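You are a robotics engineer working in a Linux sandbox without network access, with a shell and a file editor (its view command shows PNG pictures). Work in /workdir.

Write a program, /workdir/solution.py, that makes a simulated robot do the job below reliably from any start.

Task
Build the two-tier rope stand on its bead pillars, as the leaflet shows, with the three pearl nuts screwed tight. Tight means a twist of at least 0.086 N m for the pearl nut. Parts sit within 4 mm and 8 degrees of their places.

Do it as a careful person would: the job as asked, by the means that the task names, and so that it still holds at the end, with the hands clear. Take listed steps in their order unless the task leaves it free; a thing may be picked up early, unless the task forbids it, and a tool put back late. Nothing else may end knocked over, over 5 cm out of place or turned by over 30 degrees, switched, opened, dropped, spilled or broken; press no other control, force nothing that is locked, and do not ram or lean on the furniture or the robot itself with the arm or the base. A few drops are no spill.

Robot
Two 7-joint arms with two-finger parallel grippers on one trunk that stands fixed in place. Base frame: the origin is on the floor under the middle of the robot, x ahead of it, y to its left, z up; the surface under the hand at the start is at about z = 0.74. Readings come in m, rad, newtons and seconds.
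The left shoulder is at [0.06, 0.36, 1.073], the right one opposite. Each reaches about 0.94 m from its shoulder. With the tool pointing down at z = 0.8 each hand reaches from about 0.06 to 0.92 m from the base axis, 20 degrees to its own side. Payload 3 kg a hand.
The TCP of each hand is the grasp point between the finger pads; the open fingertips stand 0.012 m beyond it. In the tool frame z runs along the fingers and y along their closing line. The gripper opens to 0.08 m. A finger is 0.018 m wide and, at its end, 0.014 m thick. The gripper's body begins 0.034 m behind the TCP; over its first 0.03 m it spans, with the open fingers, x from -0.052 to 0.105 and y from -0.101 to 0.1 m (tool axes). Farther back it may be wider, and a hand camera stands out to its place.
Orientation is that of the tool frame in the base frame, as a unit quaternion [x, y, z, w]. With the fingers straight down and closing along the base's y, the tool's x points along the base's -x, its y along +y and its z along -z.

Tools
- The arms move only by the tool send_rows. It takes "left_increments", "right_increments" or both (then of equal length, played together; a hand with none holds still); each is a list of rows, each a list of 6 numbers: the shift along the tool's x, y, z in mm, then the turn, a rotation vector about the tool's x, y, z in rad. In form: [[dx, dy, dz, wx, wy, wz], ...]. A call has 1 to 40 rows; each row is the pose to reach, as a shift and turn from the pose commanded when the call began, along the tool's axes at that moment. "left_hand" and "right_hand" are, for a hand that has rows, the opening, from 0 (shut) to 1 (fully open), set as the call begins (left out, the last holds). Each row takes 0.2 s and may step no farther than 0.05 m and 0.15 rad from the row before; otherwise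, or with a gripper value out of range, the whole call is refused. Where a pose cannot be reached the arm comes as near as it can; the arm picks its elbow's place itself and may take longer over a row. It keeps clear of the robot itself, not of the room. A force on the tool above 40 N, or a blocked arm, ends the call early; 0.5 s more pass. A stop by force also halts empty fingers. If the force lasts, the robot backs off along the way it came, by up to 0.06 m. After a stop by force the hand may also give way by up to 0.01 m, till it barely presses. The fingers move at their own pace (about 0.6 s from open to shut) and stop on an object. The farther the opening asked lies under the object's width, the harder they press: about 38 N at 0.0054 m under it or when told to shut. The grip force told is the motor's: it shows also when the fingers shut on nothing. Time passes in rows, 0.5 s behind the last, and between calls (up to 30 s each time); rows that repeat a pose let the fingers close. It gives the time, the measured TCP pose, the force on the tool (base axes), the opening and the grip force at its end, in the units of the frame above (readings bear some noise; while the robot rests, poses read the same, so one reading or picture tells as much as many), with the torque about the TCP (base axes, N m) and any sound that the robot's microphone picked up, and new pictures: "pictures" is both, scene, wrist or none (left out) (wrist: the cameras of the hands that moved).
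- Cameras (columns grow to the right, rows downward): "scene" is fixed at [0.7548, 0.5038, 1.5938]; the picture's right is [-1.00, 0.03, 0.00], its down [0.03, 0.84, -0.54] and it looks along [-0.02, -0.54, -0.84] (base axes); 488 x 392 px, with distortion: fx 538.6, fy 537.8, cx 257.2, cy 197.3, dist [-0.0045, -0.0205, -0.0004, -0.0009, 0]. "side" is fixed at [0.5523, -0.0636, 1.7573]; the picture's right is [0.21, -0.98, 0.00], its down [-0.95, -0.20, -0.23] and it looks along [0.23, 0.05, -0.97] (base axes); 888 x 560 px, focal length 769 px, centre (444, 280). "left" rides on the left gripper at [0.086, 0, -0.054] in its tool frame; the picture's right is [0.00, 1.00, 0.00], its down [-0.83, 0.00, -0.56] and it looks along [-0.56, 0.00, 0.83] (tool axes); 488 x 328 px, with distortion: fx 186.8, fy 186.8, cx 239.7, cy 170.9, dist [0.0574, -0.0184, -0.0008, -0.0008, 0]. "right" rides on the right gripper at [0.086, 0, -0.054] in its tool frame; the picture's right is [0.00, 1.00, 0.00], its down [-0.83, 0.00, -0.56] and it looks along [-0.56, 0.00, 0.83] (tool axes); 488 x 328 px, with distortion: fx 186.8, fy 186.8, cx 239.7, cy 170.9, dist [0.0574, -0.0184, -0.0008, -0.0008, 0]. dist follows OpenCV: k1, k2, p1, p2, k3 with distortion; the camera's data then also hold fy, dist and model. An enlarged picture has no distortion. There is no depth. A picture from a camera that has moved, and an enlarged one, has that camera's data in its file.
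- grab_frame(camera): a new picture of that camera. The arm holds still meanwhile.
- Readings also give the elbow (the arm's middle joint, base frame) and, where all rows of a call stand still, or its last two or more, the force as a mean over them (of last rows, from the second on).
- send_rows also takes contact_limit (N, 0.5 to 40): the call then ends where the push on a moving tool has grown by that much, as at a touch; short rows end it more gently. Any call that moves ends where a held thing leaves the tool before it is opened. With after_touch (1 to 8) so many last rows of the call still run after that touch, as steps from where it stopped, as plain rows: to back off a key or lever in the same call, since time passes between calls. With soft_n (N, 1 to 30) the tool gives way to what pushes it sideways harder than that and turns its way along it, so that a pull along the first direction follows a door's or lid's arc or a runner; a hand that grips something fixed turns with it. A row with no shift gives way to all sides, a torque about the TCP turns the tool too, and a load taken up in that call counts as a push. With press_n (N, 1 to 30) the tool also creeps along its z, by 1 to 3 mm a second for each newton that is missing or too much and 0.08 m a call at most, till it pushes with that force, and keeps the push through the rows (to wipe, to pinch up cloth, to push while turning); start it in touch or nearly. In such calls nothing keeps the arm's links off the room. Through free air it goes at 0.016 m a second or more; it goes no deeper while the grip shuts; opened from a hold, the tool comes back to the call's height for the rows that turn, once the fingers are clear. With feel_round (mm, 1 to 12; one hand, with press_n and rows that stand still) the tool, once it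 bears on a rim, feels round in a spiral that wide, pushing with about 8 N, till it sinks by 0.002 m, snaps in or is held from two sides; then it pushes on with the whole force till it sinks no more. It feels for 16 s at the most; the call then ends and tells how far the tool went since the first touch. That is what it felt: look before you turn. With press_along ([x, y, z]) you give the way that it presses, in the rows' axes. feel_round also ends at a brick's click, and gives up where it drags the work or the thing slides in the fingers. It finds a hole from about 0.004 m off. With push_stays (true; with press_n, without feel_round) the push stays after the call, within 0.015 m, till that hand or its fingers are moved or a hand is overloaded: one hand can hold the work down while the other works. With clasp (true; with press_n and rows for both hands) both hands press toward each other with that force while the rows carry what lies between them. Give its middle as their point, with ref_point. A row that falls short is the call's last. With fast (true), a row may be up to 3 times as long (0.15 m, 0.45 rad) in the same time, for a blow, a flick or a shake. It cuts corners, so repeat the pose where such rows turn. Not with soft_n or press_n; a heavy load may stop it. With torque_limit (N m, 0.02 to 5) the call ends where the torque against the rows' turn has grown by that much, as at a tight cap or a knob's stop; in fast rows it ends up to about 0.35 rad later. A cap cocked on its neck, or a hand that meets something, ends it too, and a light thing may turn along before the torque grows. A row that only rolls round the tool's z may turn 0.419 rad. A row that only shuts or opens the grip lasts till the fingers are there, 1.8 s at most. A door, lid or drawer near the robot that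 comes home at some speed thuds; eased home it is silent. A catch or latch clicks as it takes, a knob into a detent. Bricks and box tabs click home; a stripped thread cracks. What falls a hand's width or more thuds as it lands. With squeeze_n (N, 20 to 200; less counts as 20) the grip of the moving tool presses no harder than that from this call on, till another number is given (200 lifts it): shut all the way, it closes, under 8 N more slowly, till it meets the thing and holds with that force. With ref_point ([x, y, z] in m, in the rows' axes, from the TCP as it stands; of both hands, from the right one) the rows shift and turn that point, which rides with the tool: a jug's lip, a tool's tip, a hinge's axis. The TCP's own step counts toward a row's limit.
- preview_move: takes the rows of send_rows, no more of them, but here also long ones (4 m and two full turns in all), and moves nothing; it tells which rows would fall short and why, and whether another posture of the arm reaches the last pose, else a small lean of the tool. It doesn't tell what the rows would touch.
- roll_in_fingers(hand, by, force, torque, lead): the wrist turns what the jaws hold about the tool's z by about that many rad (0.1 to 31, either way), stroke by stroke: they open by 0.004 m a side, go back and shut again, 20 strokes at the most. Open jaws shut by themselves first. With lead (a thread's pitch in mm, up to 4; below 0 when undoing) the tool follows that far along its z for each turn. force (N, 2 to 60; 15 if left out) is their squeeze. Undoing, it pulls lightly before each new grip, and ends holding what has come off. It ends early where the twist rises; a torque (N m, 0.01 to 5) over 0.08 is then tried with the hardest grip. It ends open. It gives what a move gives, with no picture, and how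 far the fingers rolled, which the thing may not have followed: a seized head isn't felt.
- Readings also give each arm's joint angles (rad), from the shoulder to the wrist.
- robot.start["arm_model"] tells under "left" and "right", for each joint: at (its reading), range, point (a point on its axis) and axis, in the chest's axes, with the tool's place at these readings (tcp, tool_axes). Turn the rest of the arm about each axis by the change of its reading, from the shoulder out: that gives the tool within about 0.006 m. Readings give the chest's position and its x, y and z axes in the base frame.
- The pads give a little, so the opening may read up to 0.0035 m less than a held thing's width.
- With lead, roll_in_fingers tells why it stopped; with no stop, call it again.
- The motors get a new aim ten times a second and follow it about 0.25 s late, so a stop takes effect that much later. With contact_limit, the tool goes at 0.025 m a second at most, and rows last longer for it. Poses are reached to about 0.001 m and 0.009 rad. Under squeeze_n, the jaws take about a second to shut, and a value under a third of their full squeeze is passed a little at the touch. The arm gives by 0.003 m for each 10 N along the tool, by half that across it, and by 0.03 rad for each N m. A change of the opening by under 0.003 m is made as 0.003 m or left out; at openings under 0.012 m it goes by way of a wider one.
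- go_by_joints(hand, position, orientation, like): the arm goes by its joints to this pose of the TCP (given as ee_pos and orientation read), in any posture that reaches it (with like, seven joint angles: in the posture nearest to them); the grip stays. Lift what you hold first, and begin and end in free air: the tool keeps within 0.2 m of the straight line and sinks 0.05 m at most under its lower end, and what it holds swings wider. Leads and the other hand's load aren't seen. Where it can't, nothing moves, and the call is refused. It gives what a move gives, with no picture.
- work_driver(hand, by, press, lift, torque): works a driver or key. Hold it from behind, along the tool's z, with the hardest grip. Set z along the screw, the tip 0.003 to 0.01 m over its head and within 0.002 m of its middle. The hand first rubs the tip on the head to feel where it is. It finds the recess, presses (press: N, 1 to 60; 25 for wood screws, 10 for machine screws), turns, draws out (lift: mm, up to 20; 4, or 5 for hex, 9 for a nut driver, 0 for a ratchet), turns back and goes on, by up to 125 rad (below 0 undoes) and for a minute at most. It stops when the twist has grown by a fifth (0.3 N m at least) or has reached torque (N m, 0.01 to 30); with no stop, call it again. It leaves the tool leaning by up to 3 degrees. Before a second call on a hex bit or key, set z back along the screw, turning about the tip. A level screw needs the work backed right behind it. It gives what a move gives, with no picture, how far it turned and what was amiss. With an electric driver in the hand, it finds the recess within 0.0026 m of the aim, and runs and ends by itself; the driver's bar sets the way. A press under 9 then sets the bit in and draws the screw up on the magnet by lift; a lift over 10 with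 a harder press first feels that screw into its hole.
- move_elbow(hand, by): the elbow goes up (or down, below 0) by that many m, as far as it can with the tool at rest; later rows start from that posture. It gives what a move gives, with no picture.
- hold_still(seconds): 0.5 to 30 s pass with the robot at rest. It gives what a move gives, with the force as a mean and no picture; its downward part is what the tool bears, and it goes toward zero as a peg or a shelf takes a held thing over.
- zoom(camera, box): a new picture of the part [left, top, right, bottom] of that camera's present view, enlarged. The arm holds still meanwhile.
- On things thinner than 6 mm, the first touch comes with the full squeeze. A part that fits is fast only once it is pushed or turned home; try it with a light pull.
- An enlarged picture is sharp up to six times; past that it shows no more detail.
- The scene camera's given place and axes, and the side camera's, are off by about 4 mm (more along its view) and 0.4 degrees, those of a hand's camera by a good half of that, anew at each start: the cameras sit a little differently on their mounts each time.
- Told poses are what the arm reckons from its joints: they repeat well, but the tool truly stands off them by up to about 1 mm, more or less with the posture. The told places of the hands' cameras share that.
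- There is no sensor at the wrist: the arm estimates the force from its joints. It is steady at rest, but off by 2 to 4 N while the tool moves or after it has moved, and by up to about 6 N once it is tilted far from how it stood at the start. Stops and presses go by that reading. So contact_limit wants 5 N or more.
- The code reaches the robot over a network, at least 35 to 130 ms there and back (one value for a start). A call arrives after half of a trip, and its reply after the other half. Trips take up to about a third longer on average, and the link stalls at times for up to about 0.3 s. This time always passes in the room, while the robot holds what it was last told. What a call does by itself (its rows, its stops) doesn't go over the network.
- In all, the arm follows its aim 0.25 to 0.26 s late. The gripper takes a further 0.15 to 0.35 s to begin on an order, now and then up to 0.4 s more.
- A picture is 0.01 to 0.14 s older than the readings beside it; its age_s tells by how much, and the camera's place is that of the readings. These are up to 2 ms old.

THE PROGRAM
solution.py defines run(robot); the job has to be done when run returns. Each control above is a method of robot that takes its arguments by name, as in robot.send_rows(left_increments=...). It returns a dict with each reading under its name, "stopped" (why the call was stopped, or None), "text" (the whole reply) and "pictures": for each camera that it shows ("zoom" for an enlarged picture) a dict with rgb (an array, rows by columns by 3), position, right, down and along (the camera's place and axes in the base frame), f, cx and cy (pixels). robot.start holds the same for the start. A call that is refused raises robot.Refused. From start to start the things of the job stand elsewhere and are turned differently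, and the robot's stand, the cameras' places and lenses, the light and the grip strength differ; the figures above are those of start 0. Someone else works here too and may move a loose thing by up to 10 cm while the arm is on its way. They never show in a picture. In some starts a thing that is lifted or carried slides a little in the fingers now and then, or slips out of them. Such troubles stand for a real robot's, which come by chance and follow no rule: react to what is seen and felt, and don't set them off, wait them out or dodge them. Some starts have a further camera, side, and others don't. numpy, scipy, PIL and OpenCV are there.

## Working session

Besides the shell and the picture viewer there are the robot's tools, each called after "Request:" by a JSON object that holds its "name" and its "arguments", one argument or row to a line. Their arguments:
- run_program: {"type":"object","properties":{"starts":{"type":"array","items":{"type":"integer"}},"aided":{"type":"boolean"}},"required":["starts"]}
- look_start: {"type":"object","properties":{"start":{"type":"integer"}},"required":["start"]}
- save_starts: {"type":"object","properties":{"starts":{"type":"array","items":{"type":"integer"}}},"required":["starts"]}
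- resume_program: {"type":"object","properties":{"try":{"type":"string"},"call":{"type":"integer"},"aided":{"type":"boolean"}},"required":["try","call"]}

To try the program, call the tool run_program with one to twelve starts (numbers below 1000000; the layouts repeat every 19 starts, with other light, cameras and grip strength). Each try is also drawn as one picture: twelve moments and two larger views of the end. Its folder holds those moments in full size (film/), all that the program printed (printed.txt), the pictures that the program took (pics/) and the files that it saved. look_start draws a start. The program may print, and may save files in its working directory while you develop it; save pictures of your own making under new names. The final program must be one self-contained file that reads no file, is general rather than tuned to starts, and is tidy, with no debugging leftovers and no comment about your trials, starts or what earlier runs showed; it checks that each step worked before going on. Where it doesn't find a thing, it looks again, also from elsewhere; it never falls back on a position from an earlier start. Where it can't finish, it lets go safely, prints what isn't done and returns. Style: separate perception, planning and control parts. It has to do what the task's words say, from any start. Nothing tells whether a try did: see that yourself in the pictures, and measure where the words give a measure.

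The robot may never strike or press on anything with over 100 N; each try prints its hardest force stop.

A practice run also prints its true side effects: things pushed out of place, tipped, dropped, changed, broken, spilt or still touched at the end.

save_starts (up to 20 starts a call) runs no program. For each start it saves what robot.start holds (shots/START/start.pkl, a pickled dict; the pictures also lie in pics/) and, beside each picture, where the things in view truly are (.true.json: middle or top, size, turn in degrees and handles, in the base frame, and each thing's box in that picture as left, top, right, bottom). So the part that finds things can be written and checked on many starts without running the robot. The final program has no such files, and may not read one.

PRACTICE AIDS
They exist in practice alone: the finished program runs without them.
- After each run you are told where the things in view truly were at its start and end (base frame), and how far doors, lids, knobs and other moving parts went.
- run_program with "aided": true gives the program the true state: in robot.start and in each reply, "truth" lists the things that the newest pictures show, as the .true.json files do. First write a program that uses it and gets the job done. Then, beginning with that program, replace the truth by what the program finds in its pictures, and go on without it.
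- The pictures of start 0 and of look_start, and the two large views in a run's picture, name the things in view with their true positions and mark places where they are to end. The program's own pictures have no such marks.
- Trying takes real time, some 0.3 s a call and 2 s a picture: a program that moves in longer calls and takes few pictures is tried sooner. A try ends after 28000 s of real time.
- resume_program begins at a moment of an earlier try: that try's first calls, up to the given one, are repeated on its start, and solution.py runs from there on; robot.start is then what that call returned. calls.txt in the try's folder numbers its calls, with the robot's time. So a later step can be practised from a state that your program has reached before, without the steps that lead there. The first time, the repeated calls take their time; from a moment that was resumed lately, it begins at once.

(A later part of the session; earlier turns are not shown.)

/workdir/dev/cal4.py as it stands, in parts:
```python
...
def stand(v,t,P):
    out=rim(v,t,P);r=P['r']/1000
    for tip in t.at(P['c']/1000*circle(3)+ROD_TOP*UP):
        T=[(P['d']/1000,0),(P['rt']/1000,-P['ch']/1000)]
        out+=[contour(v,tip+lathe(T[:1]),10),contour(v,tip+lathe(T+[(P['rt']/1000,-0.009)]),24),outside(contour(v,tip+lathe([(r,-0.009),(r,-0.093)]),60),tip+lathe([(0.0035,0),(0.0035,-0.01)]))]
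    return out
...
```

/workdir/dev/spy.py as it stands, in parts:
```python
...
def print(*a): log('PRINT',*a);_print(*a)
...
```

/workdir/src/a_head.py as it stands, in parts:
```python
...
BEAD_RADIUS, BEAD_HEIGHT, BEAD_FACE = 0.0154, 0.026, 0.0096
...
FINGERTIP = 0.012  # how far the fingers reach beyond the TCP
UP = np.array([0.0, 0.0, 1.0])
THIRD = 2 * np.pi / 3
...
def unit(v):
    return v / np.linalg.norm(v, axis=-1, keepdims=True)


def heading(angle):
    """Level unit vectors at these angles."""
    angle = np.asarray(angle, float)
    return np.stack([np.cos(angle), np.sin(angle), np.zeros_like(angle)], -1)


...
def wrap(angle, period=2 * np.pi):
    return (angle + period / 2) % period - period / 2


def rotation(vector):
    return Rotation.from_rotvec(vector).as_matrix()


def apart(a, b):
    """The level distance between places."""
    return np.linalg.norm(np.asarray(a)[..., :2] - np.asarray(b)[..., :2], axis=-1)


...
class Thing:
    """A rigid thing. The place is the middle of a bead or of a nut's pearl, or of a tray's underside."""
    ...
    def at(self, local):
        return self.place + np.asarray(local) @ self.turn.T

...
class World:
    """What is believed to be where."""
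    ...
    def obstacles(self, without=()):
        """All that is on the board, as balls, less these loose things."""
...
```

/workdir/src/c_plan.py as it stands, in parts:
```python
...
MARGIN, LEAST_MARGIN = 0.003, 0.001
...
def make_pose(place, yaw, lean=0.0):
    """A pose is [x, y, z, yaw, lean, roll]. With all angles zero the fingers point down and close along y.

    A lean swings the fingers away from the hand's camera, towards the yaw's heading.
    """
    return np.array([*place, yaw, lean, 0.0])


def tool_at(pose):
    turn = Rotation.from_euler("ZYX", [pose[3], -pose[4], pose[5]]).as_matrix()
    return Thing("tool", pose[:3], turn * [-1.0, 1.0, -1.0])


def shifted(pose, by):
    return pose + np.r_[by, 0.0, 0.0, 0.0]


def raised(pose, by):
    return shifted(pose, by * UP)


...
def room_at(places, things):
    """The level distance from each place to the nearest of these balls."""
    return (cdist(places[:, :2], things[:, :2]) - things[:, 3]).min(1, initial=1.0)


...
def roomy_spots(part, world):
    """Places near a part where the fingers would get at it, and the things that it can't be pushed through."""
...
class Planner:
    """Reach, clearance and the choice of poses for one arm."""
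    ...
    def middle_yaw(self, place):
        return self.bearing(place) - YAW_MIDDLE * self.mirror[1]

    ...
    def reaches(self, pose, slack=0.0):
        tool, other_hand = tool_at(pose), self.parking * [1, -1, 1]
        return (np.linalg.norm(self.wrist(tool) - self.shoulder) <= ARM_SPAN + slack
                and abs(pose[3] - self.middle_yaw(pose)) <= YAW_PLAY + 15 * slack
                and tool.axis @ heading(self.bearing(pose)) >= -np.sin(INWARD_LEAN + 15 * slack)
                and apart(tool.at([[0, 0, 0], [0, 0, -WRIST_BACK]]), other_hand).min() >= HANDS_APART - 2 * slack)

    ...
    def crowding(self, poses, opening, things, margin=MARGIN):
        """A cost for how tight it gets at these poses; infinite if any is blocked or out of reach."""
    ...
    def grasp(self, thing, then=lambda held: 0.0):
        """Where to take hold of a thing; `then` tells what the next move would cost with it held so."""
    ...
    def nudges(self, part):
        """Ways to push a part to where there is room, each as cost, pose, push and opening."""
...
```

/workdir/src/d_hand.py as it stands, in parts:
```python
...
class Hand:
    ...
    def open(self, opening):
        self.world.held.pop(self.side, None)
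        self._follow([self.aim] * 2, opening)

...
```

```bash
cd /workdir && sed -n 400,440p src/e_job.py; cat src/d_hand.py; cat dev/cov2.py; cat dev/inj.py; cat build.sh; cat dev/ed.py
```

```text
                self.world.snug.add(rod)
                break
        hand.let_up(PRESSING["press_n"])

    def tighten_nut(self, rod):
        """Turns a snug nut on with a hard grip, a little at a time, till the wrist feels well over the twist asked."""
        world = self.world
        outward = world.stand.yaw + rod * THIRD  # so turned, the fingers keep away from the rim
        hand = self.go_over_nut(rod, lambda middle: middle + wrap(outward - middle, np.pi))
        self.grip_nut(hand, rod, hand.aim[3], HARD_SQUEEZE)
        hand.spin(0.0, **PRESSING)
        at_rest = hand.twist
        for count in range(8):
            hand.spin(0.045, **PRESSING)
            if count >= 2 and hand.twist - at_rest > 2.5 * TIGHT:
                break
        twist = hand.twist - at_rest
        hand.let_up(PRESSING["press_n"])
        hand.open(NUT_OPENING)
        hand.move(raised(hand.aim, 0.04))
        if twist < 1.5 * TIGHT:
            world.snug.discard(rod)
            raise Setback("the nut is not tight yet")
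        world.tight[rod] = twist


def run(robot):
    job = Job(robot)
    job.build()
    job.finish()
    undone = job.undone()
    twists = ", ".join(f"{twist:.2f}" for twist in job.world.tight.values())
    print(f"Not done: {', '.join(undone)}." if undone else f"The stand is built; its nuts took {twists} N m.")


# ======================================================================================
# Control: one hand
# ======================================================================================

GRIP_WIDTH = {"blue": 0.028, "pearl": 0.028, "nut": 0.0245, "large": 0.0075, "small": 0.0075}  # as it reads
GIVE = 0.0003  # of the arm along the tool, for each newton
PLAIN_POSTURE = [0.0, -0.3, 0.0, 2.6, 0.0, 0.8, 0.0]  # joint angles with the elbow straight over the shoulder


class Hand:
    """Moves one arm and keeps track of the pose that it was last told."""

    def __init__(self, robot, side, world, shoulders):
        self.robot, self.side, self.world = robot, side, world
        self.plan = Planner(side, shoulders[side], world)
        self.eye = Eye(robot, side, world, list(shoulders.values()))
        self.twists = []
        self._read(robot.start)
        self.aim = self.pose.copy()

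    @property
    def held(self):
        return self.world.held.get(self.side)

    @property
    def twist(self):
        """The torque on the tool about the vertical; a single reading is too noisy."""
        return np.mean(self.twists[-3:])

    def grips(self, kind):
        return abs(self.opening - GRIP_WIDTH[kind]) < 0.0045

    def _read(self, readings):
        self.pose = self.plan.pose_of(tool_in(readings, self.side))
        self.opening = readings[self.side + "_width"]
        self.joints = readings[self.side + "_joint angles"]
        self.twists.append(readings[self.side + "_wrist_torque"][2])

    def _send(self, rows, end, opening=None, **options):
        """Plays rows that lead to the pose `end`. Tells why they were stopped or fell short, if so."""
        options[self.side + "_increments"] = np.round(rows, 5).tolist()
        if opening is not None:
            options[self.side + "_hand"] = min(opening / FULL_OPENING, 1.0)
        reply = self.robot.send_rows(**options)
        self._read(reply)
        miss = self.pose - end
        miss[3] = wrap(miss[3])
        self.pose[3] = end[3] + miss[3]
        off = max(np.linalg.norm(miss[:3]) / 0.002, np.abs(miss[3:]).max() / 0.02)
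        self.aim = self.pose.copy() if reply["stopped"] or off > 1 else end + 0.2 * miss
        if self.held and ("left the tool" in (reply["stopped"] or "") or not self.grips(self.held.kind)):
            raise Setback(f"the {NAMES[self.world.held.pop(self.side).kind]} slipped out of the fingers")
        return reply["stopped"] or ("it fell short" if off > 3.5 else None)

    def _follow(self, poses, opening=None, **options):
        """Plays a list of poses, in as many calls as that takes."""
        while poses:
            tool, rows = tool_at(self.aim), []
            for pose in poses[:40]:
                step = tool_at(pose).within(tool)
                turn = Rotation.from_matrix(step.turn).as_rotvec()
                if rows and np.linalg.norm(turn) > 2.8:
                    break
                rows.append(np.r_[1000 * step.place, turn])
            stopped = self._send(rows, poses[len(rows) - 1], opening, **options)
            if stopped:
                return stopped
            poses = poses[len(rows):]
        return None

    def _steps(self, waypoints, step):
        poses, here = [], self.aim
        for there in waypoints:
            count = max(np.linalg.norm(there[:3] - here[:3]) / step, np.linalg.norm(there[3:] - here[3:]) / 0.115)
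            if count > 0.01:
                poses += poses[-1:] + list(np.linspace(here, there, int(count) + 2)[1:])
            here = there
        return poses or [here]

    def move(self, *waypoints, step=0.03, opening=None):
        """Goes straight through the waypoints and checks that it got there."""
        stopped = self._follow(self._steps(waypoints, step), opening)
        if stopped:
            raise Setback(f"the {self.side} hand did not get there: {stopped}")

    def travel(self, goal, opening=None):
        """Goes to the goal by a way that is clear of all that is known."""
        legs = self.plan.route(self.aim, goal, max(self.opening, opening or 0.0), self.held)
        if legs is None:
            raise Setback(f"no clear way for the {self.side} hand")
        self.move(*legs, opening=opening)

    def unwind(self):
        """Takes the twist out of the arm that many moves leave, lest the elbow swing wide. The tool stays."""
        tool = tool_at(self.aim)
        if abs(self.joints[0]) > 0.45:
            with suppress(self.robot.Refused):
                self._read(self.robot.go_by_joints(hand=self.side, position=tool.place.tolist(), like=PLAIN_POSTURE,
                                                   orientation=Rotation.from_matrix(tool.turn).as_quat().tolist()))
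                self.aim = self.pose.copy()

    def feel(self, goal, limit=6.0):
        """Goes gently towards the goal till it touches something. Tells how far it then still is."""
        self._follow(self._steps([goal], 0.01), contact_limit=limit)
        return np.linalg.norm(self.pose[:3] - goal[:3])

    def shut(self, force):
        self._follow([self.aim] * 2, 0.0, squeeze_n=force)

    def open(self, opening):
        self.world.held.pop(self.side, None)
        self._follow([self.aim] * 2, opening)

    def spin(self, angle, sink=0.0, rate=0.4, **options):
        """Rolls the upright tool clockwise, seen from above, while it sinks. `rate` is the turn a row."""
        share = np.linspace(0, 1, max(int(abs(angle) / rate) + 2, 4))[1:, None]
        return self._send(share * [0, 0, 1000 * sink, 0, 0, angle], self.aim + [0, 0, -sink, -angle, 0, 0], **options)

    def let_up(self, force):
        """Takes back a push of this force along the tool."""
        self._send([[0, 0, -1000 * GIVE * force, 0, 0, 0]] * 2, self.aim)
        self.aim = self.pose.copy()
import sys,time
for f in ['src/a_head.py','src/b1_view.py','src/b2_shapes.py','src/b3_find.py','src/b4_eye.py','src/c_plan.py']: exec(compile(open(f).read(),f,'exec'))
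SH={'left':np.array([0.06,0.36,1.073]),'right':np.array([0.06,-0.36,1.073])}
g=np.arange(-0.066,0.0701,0.012)
lv=eval(sys.argv[1]);mode=sys.argv[2]
rng=np.random.default_rng(0)
W=World(0.749,Thing('large',np.array([0.695,-0.025,0.749])),False);W.beads_on=lv
P=[Planner(s,SH[s],W) for s in SH]
T=[]
for x in g[::-1]:
    row=''
    for y in g[::-1]:
        W.loose=[];ob=W.obstacles();ob=ob[ob[:,2]>0.758]
        if mode=='stand': b=Thing('pearl',W.stand.at([x,y,0.023]))
        else: b=Thing('pearl',W.stand.at([x,y,0.0254]),rotation(np.pi/2*heading(rng.uniform(0,7))))
        if np.hypot(x,y)>0.0705 or gap_between(balls(b.place,BEAD_RADIUS),ob)<-0.001: row+='  ';continue
        W.loose=[b];t=time.time()
        c=min(p.grasp(b)[0] for p in P)
        if c<np.inf: row+=' .' if c<3 else ' o'
        else:
            o=[o for p in P for o in p.nudges(b) if o[0]<np.inf]
            row+=' n' if o else ' #'
        T.append(time.time()-t)
    print(row,flush=True)
print(lv,mode,'time mean %.1f max %.1f'%(np.mean(T),np.max(T)))

# ---- dev only: emulated slips ----
RNG=np.random.default_rng()
PDROP={'blue':0.2,'pearl':0.3,'small':0.4,'nut':0.6};FR={'blue':(0.4,1),'pearl':(0.4,1),'small':(0.1,1),'nut':(0.4,1)}
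SKIP_SCREW=True
_travel=Hand.travel;DONE=set()
def travel(self,goal,opening=None):
    key=len(self.world.fitted())
    if self.held and traceback.extract_stack(limit=2)[0].name=='aim_at_seat' and key not in DONE:
        DONE.add(key);k=self.held.kind
        if RNG.random()<PDROP[k]:
            poses=self._steps(self.plan.route(self.aim,goal,self.opening,self.held),0.03)
            n=max(int(len(poses)*RNG.uniform(*FR[k]))-3,0)
            if n: self._follow(poses[:n])
            try: self._follow((poses[n:]+poses[-1:]*3)[:5],self.opening+0.03)
            finally:
                r=SPY.grab_frame(camera='scene');SPY.hold_still(seconds=1.5);r=SPY.grab_frame(camera='scene')
                cv2.imwrite(f'drop{key}.png',r['pictures']['scene']['rgb'][...,::-1])
                known=[t.place for t in self.world.loose+self.world.fitted()]
                new=[t for t in SPY.truth if KIND.get(t['name'])==k and (k=='small' or min(np.linalg.norm(np.array(t['centre'])-p) for p in known)>0.012)]
                log('DROP',key,k,self.world.beads_on,[(np.round(1000*(np.array(t['centre'])-self.world.stand.place)).tolist(),t.get('tilt')) for t in new])
                self._follow([self.aim]*2,0.0)
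    _travel(self,goal,opening)
Hand.travel=travel
if SKIP_SCREW:
    def _skip(self,rod): self.world.snug.add(rod);self.world.tight[rod]=0.0
    Job.screw_nut=_skip
#!/bin/sh
# usage: build.sh [extra dev files]
cd /workdir; cat src/a_*.py src/b*.py src/c_*.py src/d_*.py src/e_*.py "$@" > solution.py; python -m pyflakes solution.py 2>/dev/null; python -c "import ast;ast.parse(open('/workdir/solution.py').read())"; wc -l solution.py
def sub(p,a,b,n=1):
    p='/workdir/src/'+p+'.py';s=open(p).read()
    assert s.count(a)==n,(p,s.count(a),a[:70])
    open(p,'w').write(s.replace(a,b))
def between(p,a,b,new):
    p='/workdir/src/'+p+'.py';s=open(p).read()
    assert s.count(a)==1,(p,s.count(a),a);i=s.index(a);j=s.index(b,i) if b else len(s)
    open(p,'w').write(s[:i]+new+s[j:])
```

```bash
cd /workdir && cat src/b4_eye.py; cat runs/028_start2006/calls.txt | tail -90 | cut -c1-160
```

```text
# ======================================================================================
# Perception: a hand's camera
# ======================================================================================

SURE = 0.4  # the share of an outline that has to lie on edges
ARM_REACH = 0.9


class Eye:
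    """Takes pictures with one hand's camera and keeps the world up to date with what they show."""

    def __init__(self, robot, side, world, shoulders):
        self.robot, self.side, self.world, self.shoulders = robot, side, world, shoulders
        told = robot.start["pictures"][side]
        axes = Rotation.from_matrix(np.transpose([told["right"], told["down"], told["along"]])).as_matrix()
        self.mount = Thing("camera", np.array(told["position"]), axes).within(tool_in(robot.start, side))
        self.calibrated = False
        self.view = None

    def look(self):
        """Takes a wide view once the arm has come to rest."""
        readings = self.robot.hold_still(seconds=0.5)
        tool = tool_in(readings, self.side)
        picture = self.robot.grab_frame(camera=self.side)["pictures"][self.side]
        self.view = View(picture, self.mount.on(tool), tool, readings[self.side + "_width"])

    def close_up(self, place, radius):
        """An enlarged view of what is within this radius of a place."""
        view = self.view
        depth = max((place - view.camera.place) @ view.camera.axis, radius)
        half = view.size * np.clip(radius / depth * view.focal[1] / view.size[1], 1 / 12, 1 / 2)
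        middle = np.clip(view.project(place), half, view.size - half)
        box = np.rint(np.r_[middle - half, middle + half]).astype(int).tolist()
        picture = self.robot.zoom(camera=self.side, box=box)["pictures"]["zoom"]
        return View(picture, view.camera, view.tool, view.opening)

    def calibrate(self):
        """Finds where the camera truly sits on the hand, by the open fingertips."""
        self.look()
        tips = self.view.tool.at(np.outer([1, -1], [0, 0.575 * self.view.opening, 0]))
        mount, share = locate_camera([self.close_up(tip, 0.02) for tip in tips])
        if share > 0.5:
            self.mount, self.calibrated = mount, True

    def _in_hand(self):
        return [self.world.held[self.side].on(self.view.tool)] if self.side in self.world.held else []

    def _blockers(self, without=()):
        return np.r_[self.world.obstacles(without), balls_of(self._in_hand())]

    def _round_blockers(self):
        """Beads and nuts only: what may hide a rod or a rim, but is neither."""
        things = self.world.loose + self.world.fitted() + self._in_hand()
        return balls_of(thing for thing in things if not thing.is_tray)

    # ---- looking for things ----

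    def search(self):
        """Looks for whatever is not accounted for."""
        self.look()
        if self.world.stand_lost:
            self._find_stand()
        if self.world.stand_lost:
            return
        for rod, seat in self.world.open_seats().items():
            if seat.kind in self.world.missing() and self.sees_on(seat):
                self.world.fill(rod)
        if "small" in self.world.missing():
            self._find_top()
        self.note_parts()

    def _rims(self, kind):
        """Trays of this kind that the view's blue rings could belong to, with no regard to their turn."""
        for cone in blue_rings(self.view):
            for guess in trays_behind(self.view, cone, kind):
                if guess.tilt < 1.1 and -0.03 < guess.place[2] - self.world.board < 0.14:
                    slide = np.r_[0.008 * unit(guess.place - self.view.camera.place), 0, 0, 0]
                    freedom = np.r_[freedoms(0.003, (0.06, 0.06, 0.0), guess.turn), [slide]]
                    tray, share = fit_rim(self.view, guess, freedom, self._round_blockers())
                    if share > SURE:
                        yield tray

    def _find_stand(self):
        world = self.world
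        for rim in self._rims("small" if world.top_on else "large"):
            place = rim.place - PILLAR_TOP * world.top_on * UP
            if rim.tilt > 0.08 or abs(place[2] - world.board) > 0.025:
                continue
            guess = Thing("large", place, world.stand.turn if world.stand else np.eye(3))
            guess = best_yaw(guess, lambda stand: rods_outline(self.view, stand, world))
            stand, share = fit_stand([self.view], guess, freedoms(0.002, (0.0, 0.0, 0.02)), world)
            if share > SURE + 0.05:
                world.stand, world.stand_lost, world.board = stand, False, stand.place[2]
                return

    def _find_top(self):
        found, blockers = [], self._round_blockers()
        for rim in self._rims("small"):
            close = self.close_up(rim.place, 0.065)
            guess = best_yaw(rim, lambda tray: holes_outline(close, tray).visible(blockers))
            found.append(fit_top(self.view, close, guess, freedoms(0.002, 0.02), blockers))
        tray, share = max(found, key=lambda fitted: fitted[1], default=(None, 0.0))
        if share > SURE + 0.05:
            self.world.loose.append(self._at_rest(tray))

    @staticmethod
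    def _at_rest(tray):
        """A tray that seems all but level is level."""
        return Thing(tray.kind, tray.place, rotation(tray.yaw * UP)) if tray.tilt < 0.03 else tray

    def note_parts(self, trusted=None):
        """Takes a closer look at each bead or nut that shows where none was, or not where one was."""
        view, world = self.view, self.world
        hiding = balls_of(thing for thing in world.fitted() + self._in_hand() if not thing.is_tray)
        spots = round_spots(view, world, hiding)
        confirmed = []
        for part in [thing for thing in world.loose if not thing.is_tray]:
            shows = any(view.off_ray(part.place, spot) < 0.006 for spot in spots)
            around = part.place + 0.018 * circle(12) @ view.camera.turn.T
            near = np.linalg.norm(part.place - view.camera.place) < 0.8 * SIGHT
            if part is trusted or shows and is_blue(view, part.place) == (part.kind == "blue"):
                confirmed.append(part)
            elif near and view.sees(around, self._blockers([part])).all():
                world.loose.remove(part)
                spots.append(view.on_level(view.project(part.place[None]), part.ground + BEAD_RADIUS)[0])
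        for spot in spots:
            if apart(spot, self.shoulders).min() < ARM_REACH and view.sees(spot[None], balls_of(confirmed))[0]:
                confirmed += self._note_part(spot, confirmed)

    def _note_part(self, spot, confirmed):
        """Adds the part that a close view shows at this spot, if any. In a tray only a missed one is believed."""
        world = self.world
        believed = world.missing() if world.level_under(spot) > world.board else NAMES
        unconfirmed = [thing for thing in world.loose if thing not in confirmed]
        stale = [thing for thing in unconfirmed if not thing.is_tray and apart(thing.place, spot) < 0.02]
        part = recognise(self.close_up(spot, 0.03), spot, self._blockers(stale)) if believed else None
        if part is None or part.kind not in believed:
            return []
        afloat = part.ground > world.level_under(spot) + 0.007
        if afloat or gap_between(part.balls, world.obstacles(without=unconfirmed)) < -0.008:
            return []
        world.loose = [thing for thing in world.loose if thing not in stale] + [part]
        return [part]

    # ---- measuring things that are known ----

    def measure_loose(self, thing):
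        """A loose thing's exact pose, from close by."""
        self.look()
        tilt = 0.0 if thing.stands else 0.08
        if thing.is_tray:
            freedom = freedoms(0.003, (tilt / 2, tilt / 2, 0.03), thing.turn)
            found, share = fit_top(self.view, self.close_up(thing.place, 0.065), thing, freedom, self._round_blockers())
        else:
            freedom = freedoms(0.003, (tilt, tilt, 0.0), thing.turn)
            found, share = fit_part(self.close_up(thing.place, 0.028), thing, freedom, self._blockers([thing]))
        there = share > SURE + 0.1
        self.world.loose.remove(thing)
        if there:
            self.world.loose.append(found)
        self.note_parts(trusted=found)
        if not there:
            raise Setback(f"the {NAMES[thing.kind]} is not where it was")
        return found

    def measure_stand(self, close_views=()):
        """Places the stand anew by the last view and by these close ones."""
        world, blockers = self.world, self._round_blockers()
        covers = [thing.at(TOP_SHAPE) for thing in self._in_hand() if thing.is_tray]
        if covers:  # only a part of the rim shows beside a tray in the hand
            stand, share = fit(world.stand, freedoms((0.003, 0.003, 0.0007)), lambda moved: [
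                outside(rim_outline(self.view, moved).visible(blockers), covers[0])])
        else:
            views = [self.view, *close_views]
            stand, share = best_fit(
                fit_stand(views, world.stand, freedoms((shift, shift, 0.001), (0.0, 0.0, spin)), world, blockers)
                for shift, spin in ((0.003, 0.02), (0.008, 0.1)))
        if share < SURE:
            world.stand_lost = True
            raise Setback("the stand is not where it was")
        world.stand = stand
        return stand

    def measure_held(self):
        """Finds how the held thing sits in the fingers, which may have let it slide. Gives the close view."""
        tool, thing = self.view.tool, self._in_hand()[0]
        if thing.is_tray:
            close = self.close_up(thing.place, 0.065)
            fits = [fit_top(self.view, close, thing, freedoms(*spread)) for spread in ((0.002, 0.025), (0.006, 0.12))]
        else:
            close = self.close_up(thing.place - 0.006 * UP, 0.03)
            fits = [fit_part(close, thing, freedoms((0.0025, 0.0007, 0.0025), (0.0, spin, 0.0), tool.turn))
                    for spin in (0.0, 0.25)]
        found, share = best_fit(fits)
        if share > SURE:
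            self.world.held[self.side] = found.within(tool)
        return close

    def sees_on(self, seat):
        """The thing that the last view shows on this seat, or None."""
        if not self.view.sees(seat.place[None])[0]:
            return None
        if seat.is_tray:
            found, share = fit_rim(self.view, seat, freedoms(0.002, (0.02, 0.02, 0.0)), self._round_blockers())
        else:
            others = balls_of(thing for thing in self.world.fitted()
                              if not thing.is_tray and apart(thing.place, seat.place) > 0.01)
            found, share = fit_part(self.close_up(seat.place, 0.03), seat, freedoms(0.0015), others)
        placed = np.linalg.norm(found.place - seat.place) < 0.004 and found.stands
        return found if placed and share > SURE - 0.05 else None
80 87.5 s zoom
81 87.7 s zoom
82 89.0 s send_rows
83 91.9 s send_rows
84 93.1 s send_rows
85 94.5 s send_rows
86 95.7 s hold_still
87 95.8 s grab_frame
88 95.9 s zoom
89 99.5 s send_rows
90 100.6 s hold_still
91 100.7 s grab_frame
92 100.9 s zoom
93 102.5 s send_rows
94 104.6 s send_rows
95 106.2 s send_rows
96 107.2 s send_rows
97 109.7 s send_rows
98 110.8 s hold_still
99 111.0 s grab_frame
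100 111.1 s zoom
101 111.4 s zoom
102 112.6 s send_rows
103 115.5 s send_rows
104 116.9 s send_rows
105 118.2 s send_rows
106 119.3 s hold_still
107 119.5 s grab_frame
108 119.6 s zoom
109 122.0 s send_rows
110 123.2 s hold_still
111 123.3 s grab_frame
112 123.4 s zoom
113 125.2 s send_rows
114 127.2 s send_rows
115 128.8 s send_rows
116 129.8 s send_rows
117 132.8 s send_rows
118 134.2 s send_rows
119 135.9 s send_rows
120 137.0 s hold_still
121 137.1 s grab_frame
122 137.3 s zoom
123 137.5 s zoom
124 137.7 s zoom
125 138.3 s zoom
126 168.3 s send_rows
127 169.4 s hold_still
128 169.6 s grab_frame
129 169.7 s zoom
130 171.3 s send_rows
131 173.4 s send_rows
132 175.2 s send_rows
133 176.2 s send_rows
134 179.3 s send_rows
135 180.4 s hold_still
136 180.5 s grab_frame
137 180.7 s zoom
138 180.9 s zoom
139 182.2 s send_rows
140 184.9 s send_rows
141 186.3 s send_rows
142 187.6 s send_rows
143 188.7 s hold_still
144 188.8 s grab_frame
145 189.0 s zoom
146 220.1 s send_rows
147 221.3 s hold_still
148 221.4 s grab_frame
149 221.5 s zoom
150 223.1 s send_rows
151 225.1 s send_rows
152 227.0 s send_rows
153 228.0 s send_rows
154 231.0 s send_rows
155 232.2 s hold_still
156 232.3 s grab_frame
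157 232.4 s zoom
158 232.7 s zoom
159 233.8 s send_rows
160 236.6 s send_rows
161 237.8 s send_rows
162 239.0 s send_rows
163 240.2 s hold_still
164 240.3 s grab_frame
165 240.4 s zoom
166 271.9 s send_rows
167 273.5 s send_rows
168 307.5 s send_rows
169 308.3 s send_rows
```

```bash
cd /workdir && nproc && mkdir -p tmp && (for a in "[0,0,0] stand" "[1,1,1] stand" "[2,2,2] stand" "[1,1,1] lie"; do set -- $a; OMP_NUM_THREADS=1 OPENBLAS_NUM_THREADS=1 timeout 560 python3 dev/cov2.py $1 $2 > "tmp/cov_$1_$2.txt" 2>&1 & done; wait); tail -n 20 tmp/cov_*
```

```text
2
==> tmp/cov_[0,0,0]_stand.txt <==
         # # # #        
     . o #     # . .    
   . . . .     . . . .  
   . . . o     o . . .  
 . . . . . # # . . . . .
 . . . o . # # . o . . .
 . .   # # # # # #   . n

==> tmp/cov_[1,1,1]_lie.txt <==
                        
     . o         o .    
   . .             . .  
   . . o         o . .  
 . . . o .     o o o . .
 . o     . # # .     o .
 .         # #         o
           . .          
           . .          
           o o          
     o o . . . . o o    
         . . . .        
[1, 1, 1] lie time mean 7.8 max 19.2

==> tmp/cov_[1,1,1]_stand.txt <==
                        
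     . o         o .    
   . .             . .  
   . . o         o . .  
 . . . . .     . . . . .
 n o     . # # .     o n
 n         # #         n
           . .          
           . .          
           . .          
     # # . . . . # #    
         . . . .        
[1, 1, 1] stand time mean 8.4 max 19.7

==> tmp/cov_[2,2,2]_stand.txt <==
                        
     o #         # .    
   . .             . .  
   . . o         o . .  
 . . . n #     # n . . .
 n o     # # # #     o n
 n         # #         n
           # #          
           # #          
           . .          
     # # . . . . # #    
         . . . .        
[2, 2, 2] stand time mean 9.9 max 19.3
```

```bash
cd /workdir && ls dev && cat dev/spy.py && grep -ln "resume\|pickle" dev/*.py; cat dev/unw.py
```

```text
cal1.py
cal2.py
cal3.py
cal4.py
collect.py
cov.py
cov2.py
data.py
drift.py
e1.py
e10.py
e2.py
e3.py
e4.py
e5.py
e6.py
e7.py
e8.py
e9.py
ed.py
flip.py
g1.py
inj.py
lib0.py
lint.py
m1.py
mont.py
n0.py
n1.py
n2.py
n3.py
nips.py
nutyaw.py
ph.py
ph2.py
ph3.py
ph4.py
pl.py
spy.py
t1.py
t10.py
t2.py
t3.py
t4.py
t5.py
t6.py
t7.py
t8.py
t9.py
tile.py
unw.py

# ---------------- dev wrapper (not part of the final program) ----------------
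import pickle,time,traceback
LOG=open('log.txt','a');T0=time.time();REC=open('rec.pkl','ab')
def log(*a): __builtins__['print'](f'[{time.time()-T0:.0f}]',*a,file=LOG,flush=True) if isinstance(__builtins__,dict) else __builtins__.print(f'[{time.time()-T0:.0f}]',*a,file=LOG,flush=True)
_print=print
def print(*a): log('PRINT',*a);_print(*a)
np.set_printoptions(precision=4,suppress=True,linewidth=250)
KIND={'pillar bead':'blue','pillar pearl':'pearl','pearl nut':'nut','large rope tray':'large','small rope tray':'small'}
class Spy:
    def __init__(s,r): s.r=r;s.start=r.start;s.Refused=r.Refused;s.state=r.start;s.truth=r.start.get('truth');s.n=0;s.hook=None
    def __getattr__(s,name):
        def f(**kw):
            r=getattr(s.r,name)(**kw);s.n+=1
            if 'left_ee_pos' in r: s.state=r
            if r.get('truth') is not None and r.get('pictures') and name!='zoom': s.truth=r['truth']
            ex=[l for l in r['text'].split('\n') if not l.startswith(('left_','right_','chest','time')) and 'joints allow' not in l and 'times;' not in l]
            if name=='send_rows':
                sd='left' if 'left_increments' in kw else 'right'
                log('  ',s.n,r['time'],sd[0],r[sd+'_ee_pos'],'w',r[sd+'_width'],r[sd+'_grasp_force'],'f',r[sd+'_wrist_force'],'tz',r[sd+'_wrist_torque'][2],'q',np.round(r[sd+'_joint angles'],1).tolist(),{k:round(float(v),3) for k,v in kw.items() if 'incr' not in k},'|'.join(ex)[:260])
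            return r
        return f
def err(t):
    c=[x for x in SPY.truth or [] if KIND.get(x['name'])==t.kind]
    if not c: return ''
    mid=t.at({'nut':-0.005,'large':0.052,'small':0.0113}.get(t.kind,0)*UP)
    x=min(c,key=lambda x:np.linalg.norm(x['centre']-mid))
    return f"ERR {np.round((mid-x['centre'])*1000,1)} tilt {np.degrees(t.tilt):.0f}/{x['tilt']}"+(f" dyaw {np.degrees(wrap(t.yaw-np.radians(x['yaw']+90),THIRD)):.1f}" if t.is_tray else '')
def show(t): return f'{t.kind} {t.place} tilt {np.degrees(t.tilt):.0f}' if isinstance(t,Thing) else t.side if isinstance(t,Hand) else str(np.r_[t[:3],np.degrees(t[3:]).round()]) if isinstance(t,np.ndarray) and len(t)==6 else str(t)
def traced(cls,name):
    f=getattr(cls,name)
    def g(self,*a,**k):
        log('>',SPY.n,name,*[show(x) for x in a if not callable(x)]);return f(self,*a,**k)
    setattr(cls,name,g)
for _n in('survey','get_clear','slide_stand','put_on','pick_up','set_down','screw_nut','nip_up','finish','nudge','tighten_nut'): traced(Job,_n)
def fitlog(name):
    f=globals()[name]
    def g(*a,**k):
        r=f(*a,**k)
        if name=='recognise': log('    ~',SPY.n,name,a[1],r and show(r),r and err(r))
        elif name=='locate_camera': log('    ~',SPY.n,name,r[0].place,round(r[1],2))
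        elif traceback.extract_stack(limit=3)[-2].name!='best_of' and traceback.extract_stack(limit=3)[-3].name!='best_of': log('    ~',SPY.n,name,show(r[0]),'share',round(float(r[1]),2),err(r[0]))
        return r
    globals()[name]=g
for _n in('recognise','locate_camera','fit_part','fit_stand','fit_top','fit_rim'): fitlog(_n)
_V=View.__init__
def _vi(self,picture,camera,tool,opening):
    _V(self,picture,camera,tool,opening);d={k:v for k,v in picture.items() if k!='rgb'}
    pickle.dump(dict(n=SPY.n,pic=d,png=cv2.imencode('.png',np.asarray(picture['rgb']))[1],camera=(camera.place,camera.turn),tool=(tool.place,tool.turn),opening=opening,truth=SPY.truth),REC);REC.flush()
View.__init__=_vi
_run=run
def run(robot):
    global SPY
    SPY=Spy(robot)
    try: (globals().get('dev_run') or _run)(SPY)
    except Exception: log('CRASH',traceback.format_exc());raise
dev/cal2.py
dev/collect.py
dev/data.py
dev/drift.py
dev/flip.py
dev/lib0.py
dev/m1.py
dev/mont.py
dev/nutyaw.py
dev/ph.py
dev/ph2.py
dev/ph3.py
dev/ph4.py
dev/spy.py
dev/t1.py
dev/t3.py

# ---- dev only: force the unwinding once per hand ----
_unw=Hand.unwind;UNW=set()
def _unwind(self):
    q=list(self.joints)
    if self.side not in UNW: UNW.add(self.side);self.joints=[1.0]+q[1:]
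    _unw(self);log('UNWIND',self.side,np.round(q,2),np.round(self.joints,2),np.round(self.aim,3))
Hand.unwind=_unwind
```

```bash
cd /workdir && cat > dev/cov3.py <<'E'
import sys,time
for f in ['src/a_head.py','src/b1_view.py','src/b2_shapes.py','src/b3_find.py','src/b4_eye.py','src/c_plan.py']: exec(compile(open(f).read(),f,'exec'))
SH={'left':np.array([0.06,0.36,1.073]),'right':np.array([0.06,-0.36,1.073])}
W=World(0.749,Thing('large',np.array([0.699,-0.023,0.749])),False)
P=[Planner(s,SH[s],W) for s in SH]
def cases(lv):
    out=[]
    for rod in range(3):
        d=0.031 if lv[rod] else 0.0186
        for s in (1,-1):
            for extra in (0.0,0.07):
                r=0.0705;c=(r*r+0.044**2-d*d)/(2*r*0.044)
                a=np.arccos(min(c,1))+extra
                out.append((f'w{rod}{"+" if s>0 else "-"}{int(extra>0)}',r*heading(rod*THIRD+s*a)))
    out+=[('c0',np.zeros(3))]+[(f'c{k+1}',0.011*heading(k*THIRD)) for k in range(3)]+[(f'd{k+1}',-0.014*heading(k*THIRD)) for k in range(3)]
    return out
def drags(p,part,mode):
    things=W.obstacles(without=[part]);things=things[(apart(things,part.place)<0.3)]
    spots,walls=roomy_spots(part,W)
    ways=[]
    for spot,veer in product(spots,np.arange(-6,7)*0.175):
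        wanted=np.r_[(spot-part.place)[:2],0.0]
        length=np.clip(np.linalg.norm(wanted)*np.cos(veer),0.012,0.04);way=rotation(veer*UP)@unit(wanted)
        if room_at(np.linspace(part.place,part.place+length*way,6),walls).min()>0.011: ways.append((apart(part.place+length*way,spot),length*way))
    ways.sort(key=lambda w:w[0])
    best=(np.inf,None)
    top=part.place+(BEAD_HEIGHT/2 if part.stands else BEAD_RADIUS)*UP
    for yaw,lean,(opening,y) in product(np.arange(72)*np.pi/36,(0,0.25,-0.25,0.5,-0.5),((0,0),(0.08,0.047),(0.08,-0.047))):
        tool=tool_at(make_pose(top,yaw,lean))
        if mode=='top': starts=[(top+0.01*abs(np.sin(lean))*UP-tool.at([dx,y,FINGERTIP]),ways) for dx in (0,0.005,-0.005)]
        else:
            starts=[]
            half=np.array([0.01,0.0145 if opening==0 else 0.0075]);ax=np.array([heading(yaw),heading(yaw+np.pi/2)])
            for k,s in product(range(2),(1,-1)):
                n=s*ax[k];ok=[w for w in ways if unit(w[1])@n>0.8]
                if ok:
                    for off in (0,0.006,-0.006):
                        for h in (0.0,0.006):
                            tip=part.place-(BEAD_RADIUS+0.002+half[k])*n+off*ax[1-k]+h*UP
                            starts.append((tip-tool.at([0,y,FINGERTIP]),ok))
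        for shift,ok in starts:
            pose=np.r_[top+shift,yaw,lean,0];m=p.middle_yaw(pose);pose[3]=m+wrap(yaw-m)
            if not p.reaches(pose) or p.crowding([pose]+[raised(pose,b) for b in np.arange(0.01,0.1,0.015)],opening,things,LEAST_MARGIN)==np.inf: continue
            for miss,push in ok:
                if miss>=best[0]: break
                if p.crowding([shifted(pose,s*push) for s in np.linspace(0.2,1,5)],opening,things,LEAST_MARGIN)<np.inf:
                    best=(miss,np.linalg.norm(push));break
            if best[0]<0.008: return best
    return best
lv=eval(sys.argv[1]);W.beads_on=lv
for name,xy in cases(lv):
    b=Thing('pearl',W.stand.at(xy+0.023*UP));W.loose=[b];t=time.time()
    c=min(p.grasp(b)[0] for p in P)
    if c<np.inf: print(lv,name,'grip',flush=True);continue
    old=any(o[0]<np.inf for p in P for o in p.nudges(b))
    r={m:min((drags(p,b,m) for p in P),key=lambda r:r[0]) for m in ('top','side')}
    print(lv,name,'old',old,{m:(round(1000*v[0]),round(1000*v[1])) if v[1] else None for m,v in r.items()},round(time.time()-t),flush=True)
E
export OMP_NUM_THREADS=1 OPENBLAS_NUM_THREADS=1; (timeout 570 python3 dev/cov3.py [1,1,1] > tmp/c1.txt 2>&1 & timeout 570 python3 dev/cov3.py [2,2,2] > tmp/c2.txt 2>&1; wait); cat tmp/c1.txt tmp/c2.txt
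```

```text
[1, 1, 1] w0+0 old False {'top': (11, 40), 'side': None} 11
[1, 1, 1] w0+1 old False {'top': (5, 40), 'side': None} 10
[1, 1, 1] w0-0 old False {'top': (8, 40), 'side': None} 11
[1, 1, 1] w0-1 old False {'top': (5, 40), 'side': None} 11
[1, 1, 1] w1+0 old False {'top': (8, 40), 'side': None} 22
[1, 1, 1] w1+1 old False {'top': (5, 40), 'side': None} 17
[1, 1, 1] w1-0 old False {'top': (8, 40), 'side': None} 20
[1, 1, 1] w1-1 old False {'top': (5, 40), 'side': None} 17
[1, 1, 1] w2+0 old False {'top': (8, 40), 'side': None} 20
[1, 1, 1] w2+1 old False {'top': (5, 40), 'side': None} 17
[1, 1, 1] w2-0 old False {'top': (8, 40), 'side': None} 20
[1, 1, 1] w2-1 old False {'top': (5, 40), 'side': None} 16
[1, 1, 1] c0 old False {'top': None, 'side': None} 31
[1, 1, 1] c1 old False {'top': None, 'side': None} 27
[1, 1, 1] c2 old False {'top': None, 'side': None} 29
[1, 1, 1] c3 old False {'top': None, 'side': None} 29
[1, 1, 1] d1 grip
[1, 1, 1] d2 grip
[1, 1, 1] d3 grip
[2, 2, 2] w0+0 old False {'top': (11, 40), 'side': None} 11
[2, 2, 2] w0+1 old False {'top': (5, 40), 'side': None} 10
[2, 2, 2] w0-0 old False {'top': (8, 40), 'side': None} 11
[2, 2, 2] w0-1 old False {'top': (5, 40), 'side': None} 11
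[2, 2, 2] w1+0 old False {'top': (8, 40), 'side': None} 21
[2, 2, 2] w1+1 old False {'top': (5, 40), 'side': None} 17
[2, 2, 2] w1-0 old False {'top': (8, 40), 'side': None} 19
[2, 2, 2] w1-1 old False {'top': (5, 40), 'side': None} 17
[2, 2, 2] w2+0 old False {'top': (8, 40), 'side': None} 18
[2, 2, 2] w2+1 old False {'top': (5, 40), 'side': None} 18
[2, 2, 2] w2-0 old False {'top': (8, 40), 'side': None} 19
[2, 2, 2] w2-1 old False {'top': (5, 40), 'side': None} 16
[2, 2, 2] c0 old False {'top': None, 'side': None} 31
[2, 2, 2] c1 old False {'top': None, 'side': None} 27
[2, 2, 2] c2 old False {'top': None, 'side': None} 29
[2, 2, 2] c3 old False {'top': None, 'side': None} 29
[2, 2, 2] d1 grip
[2, 2, 2] d2 grip
[2, 2, 2] d3 grip
```

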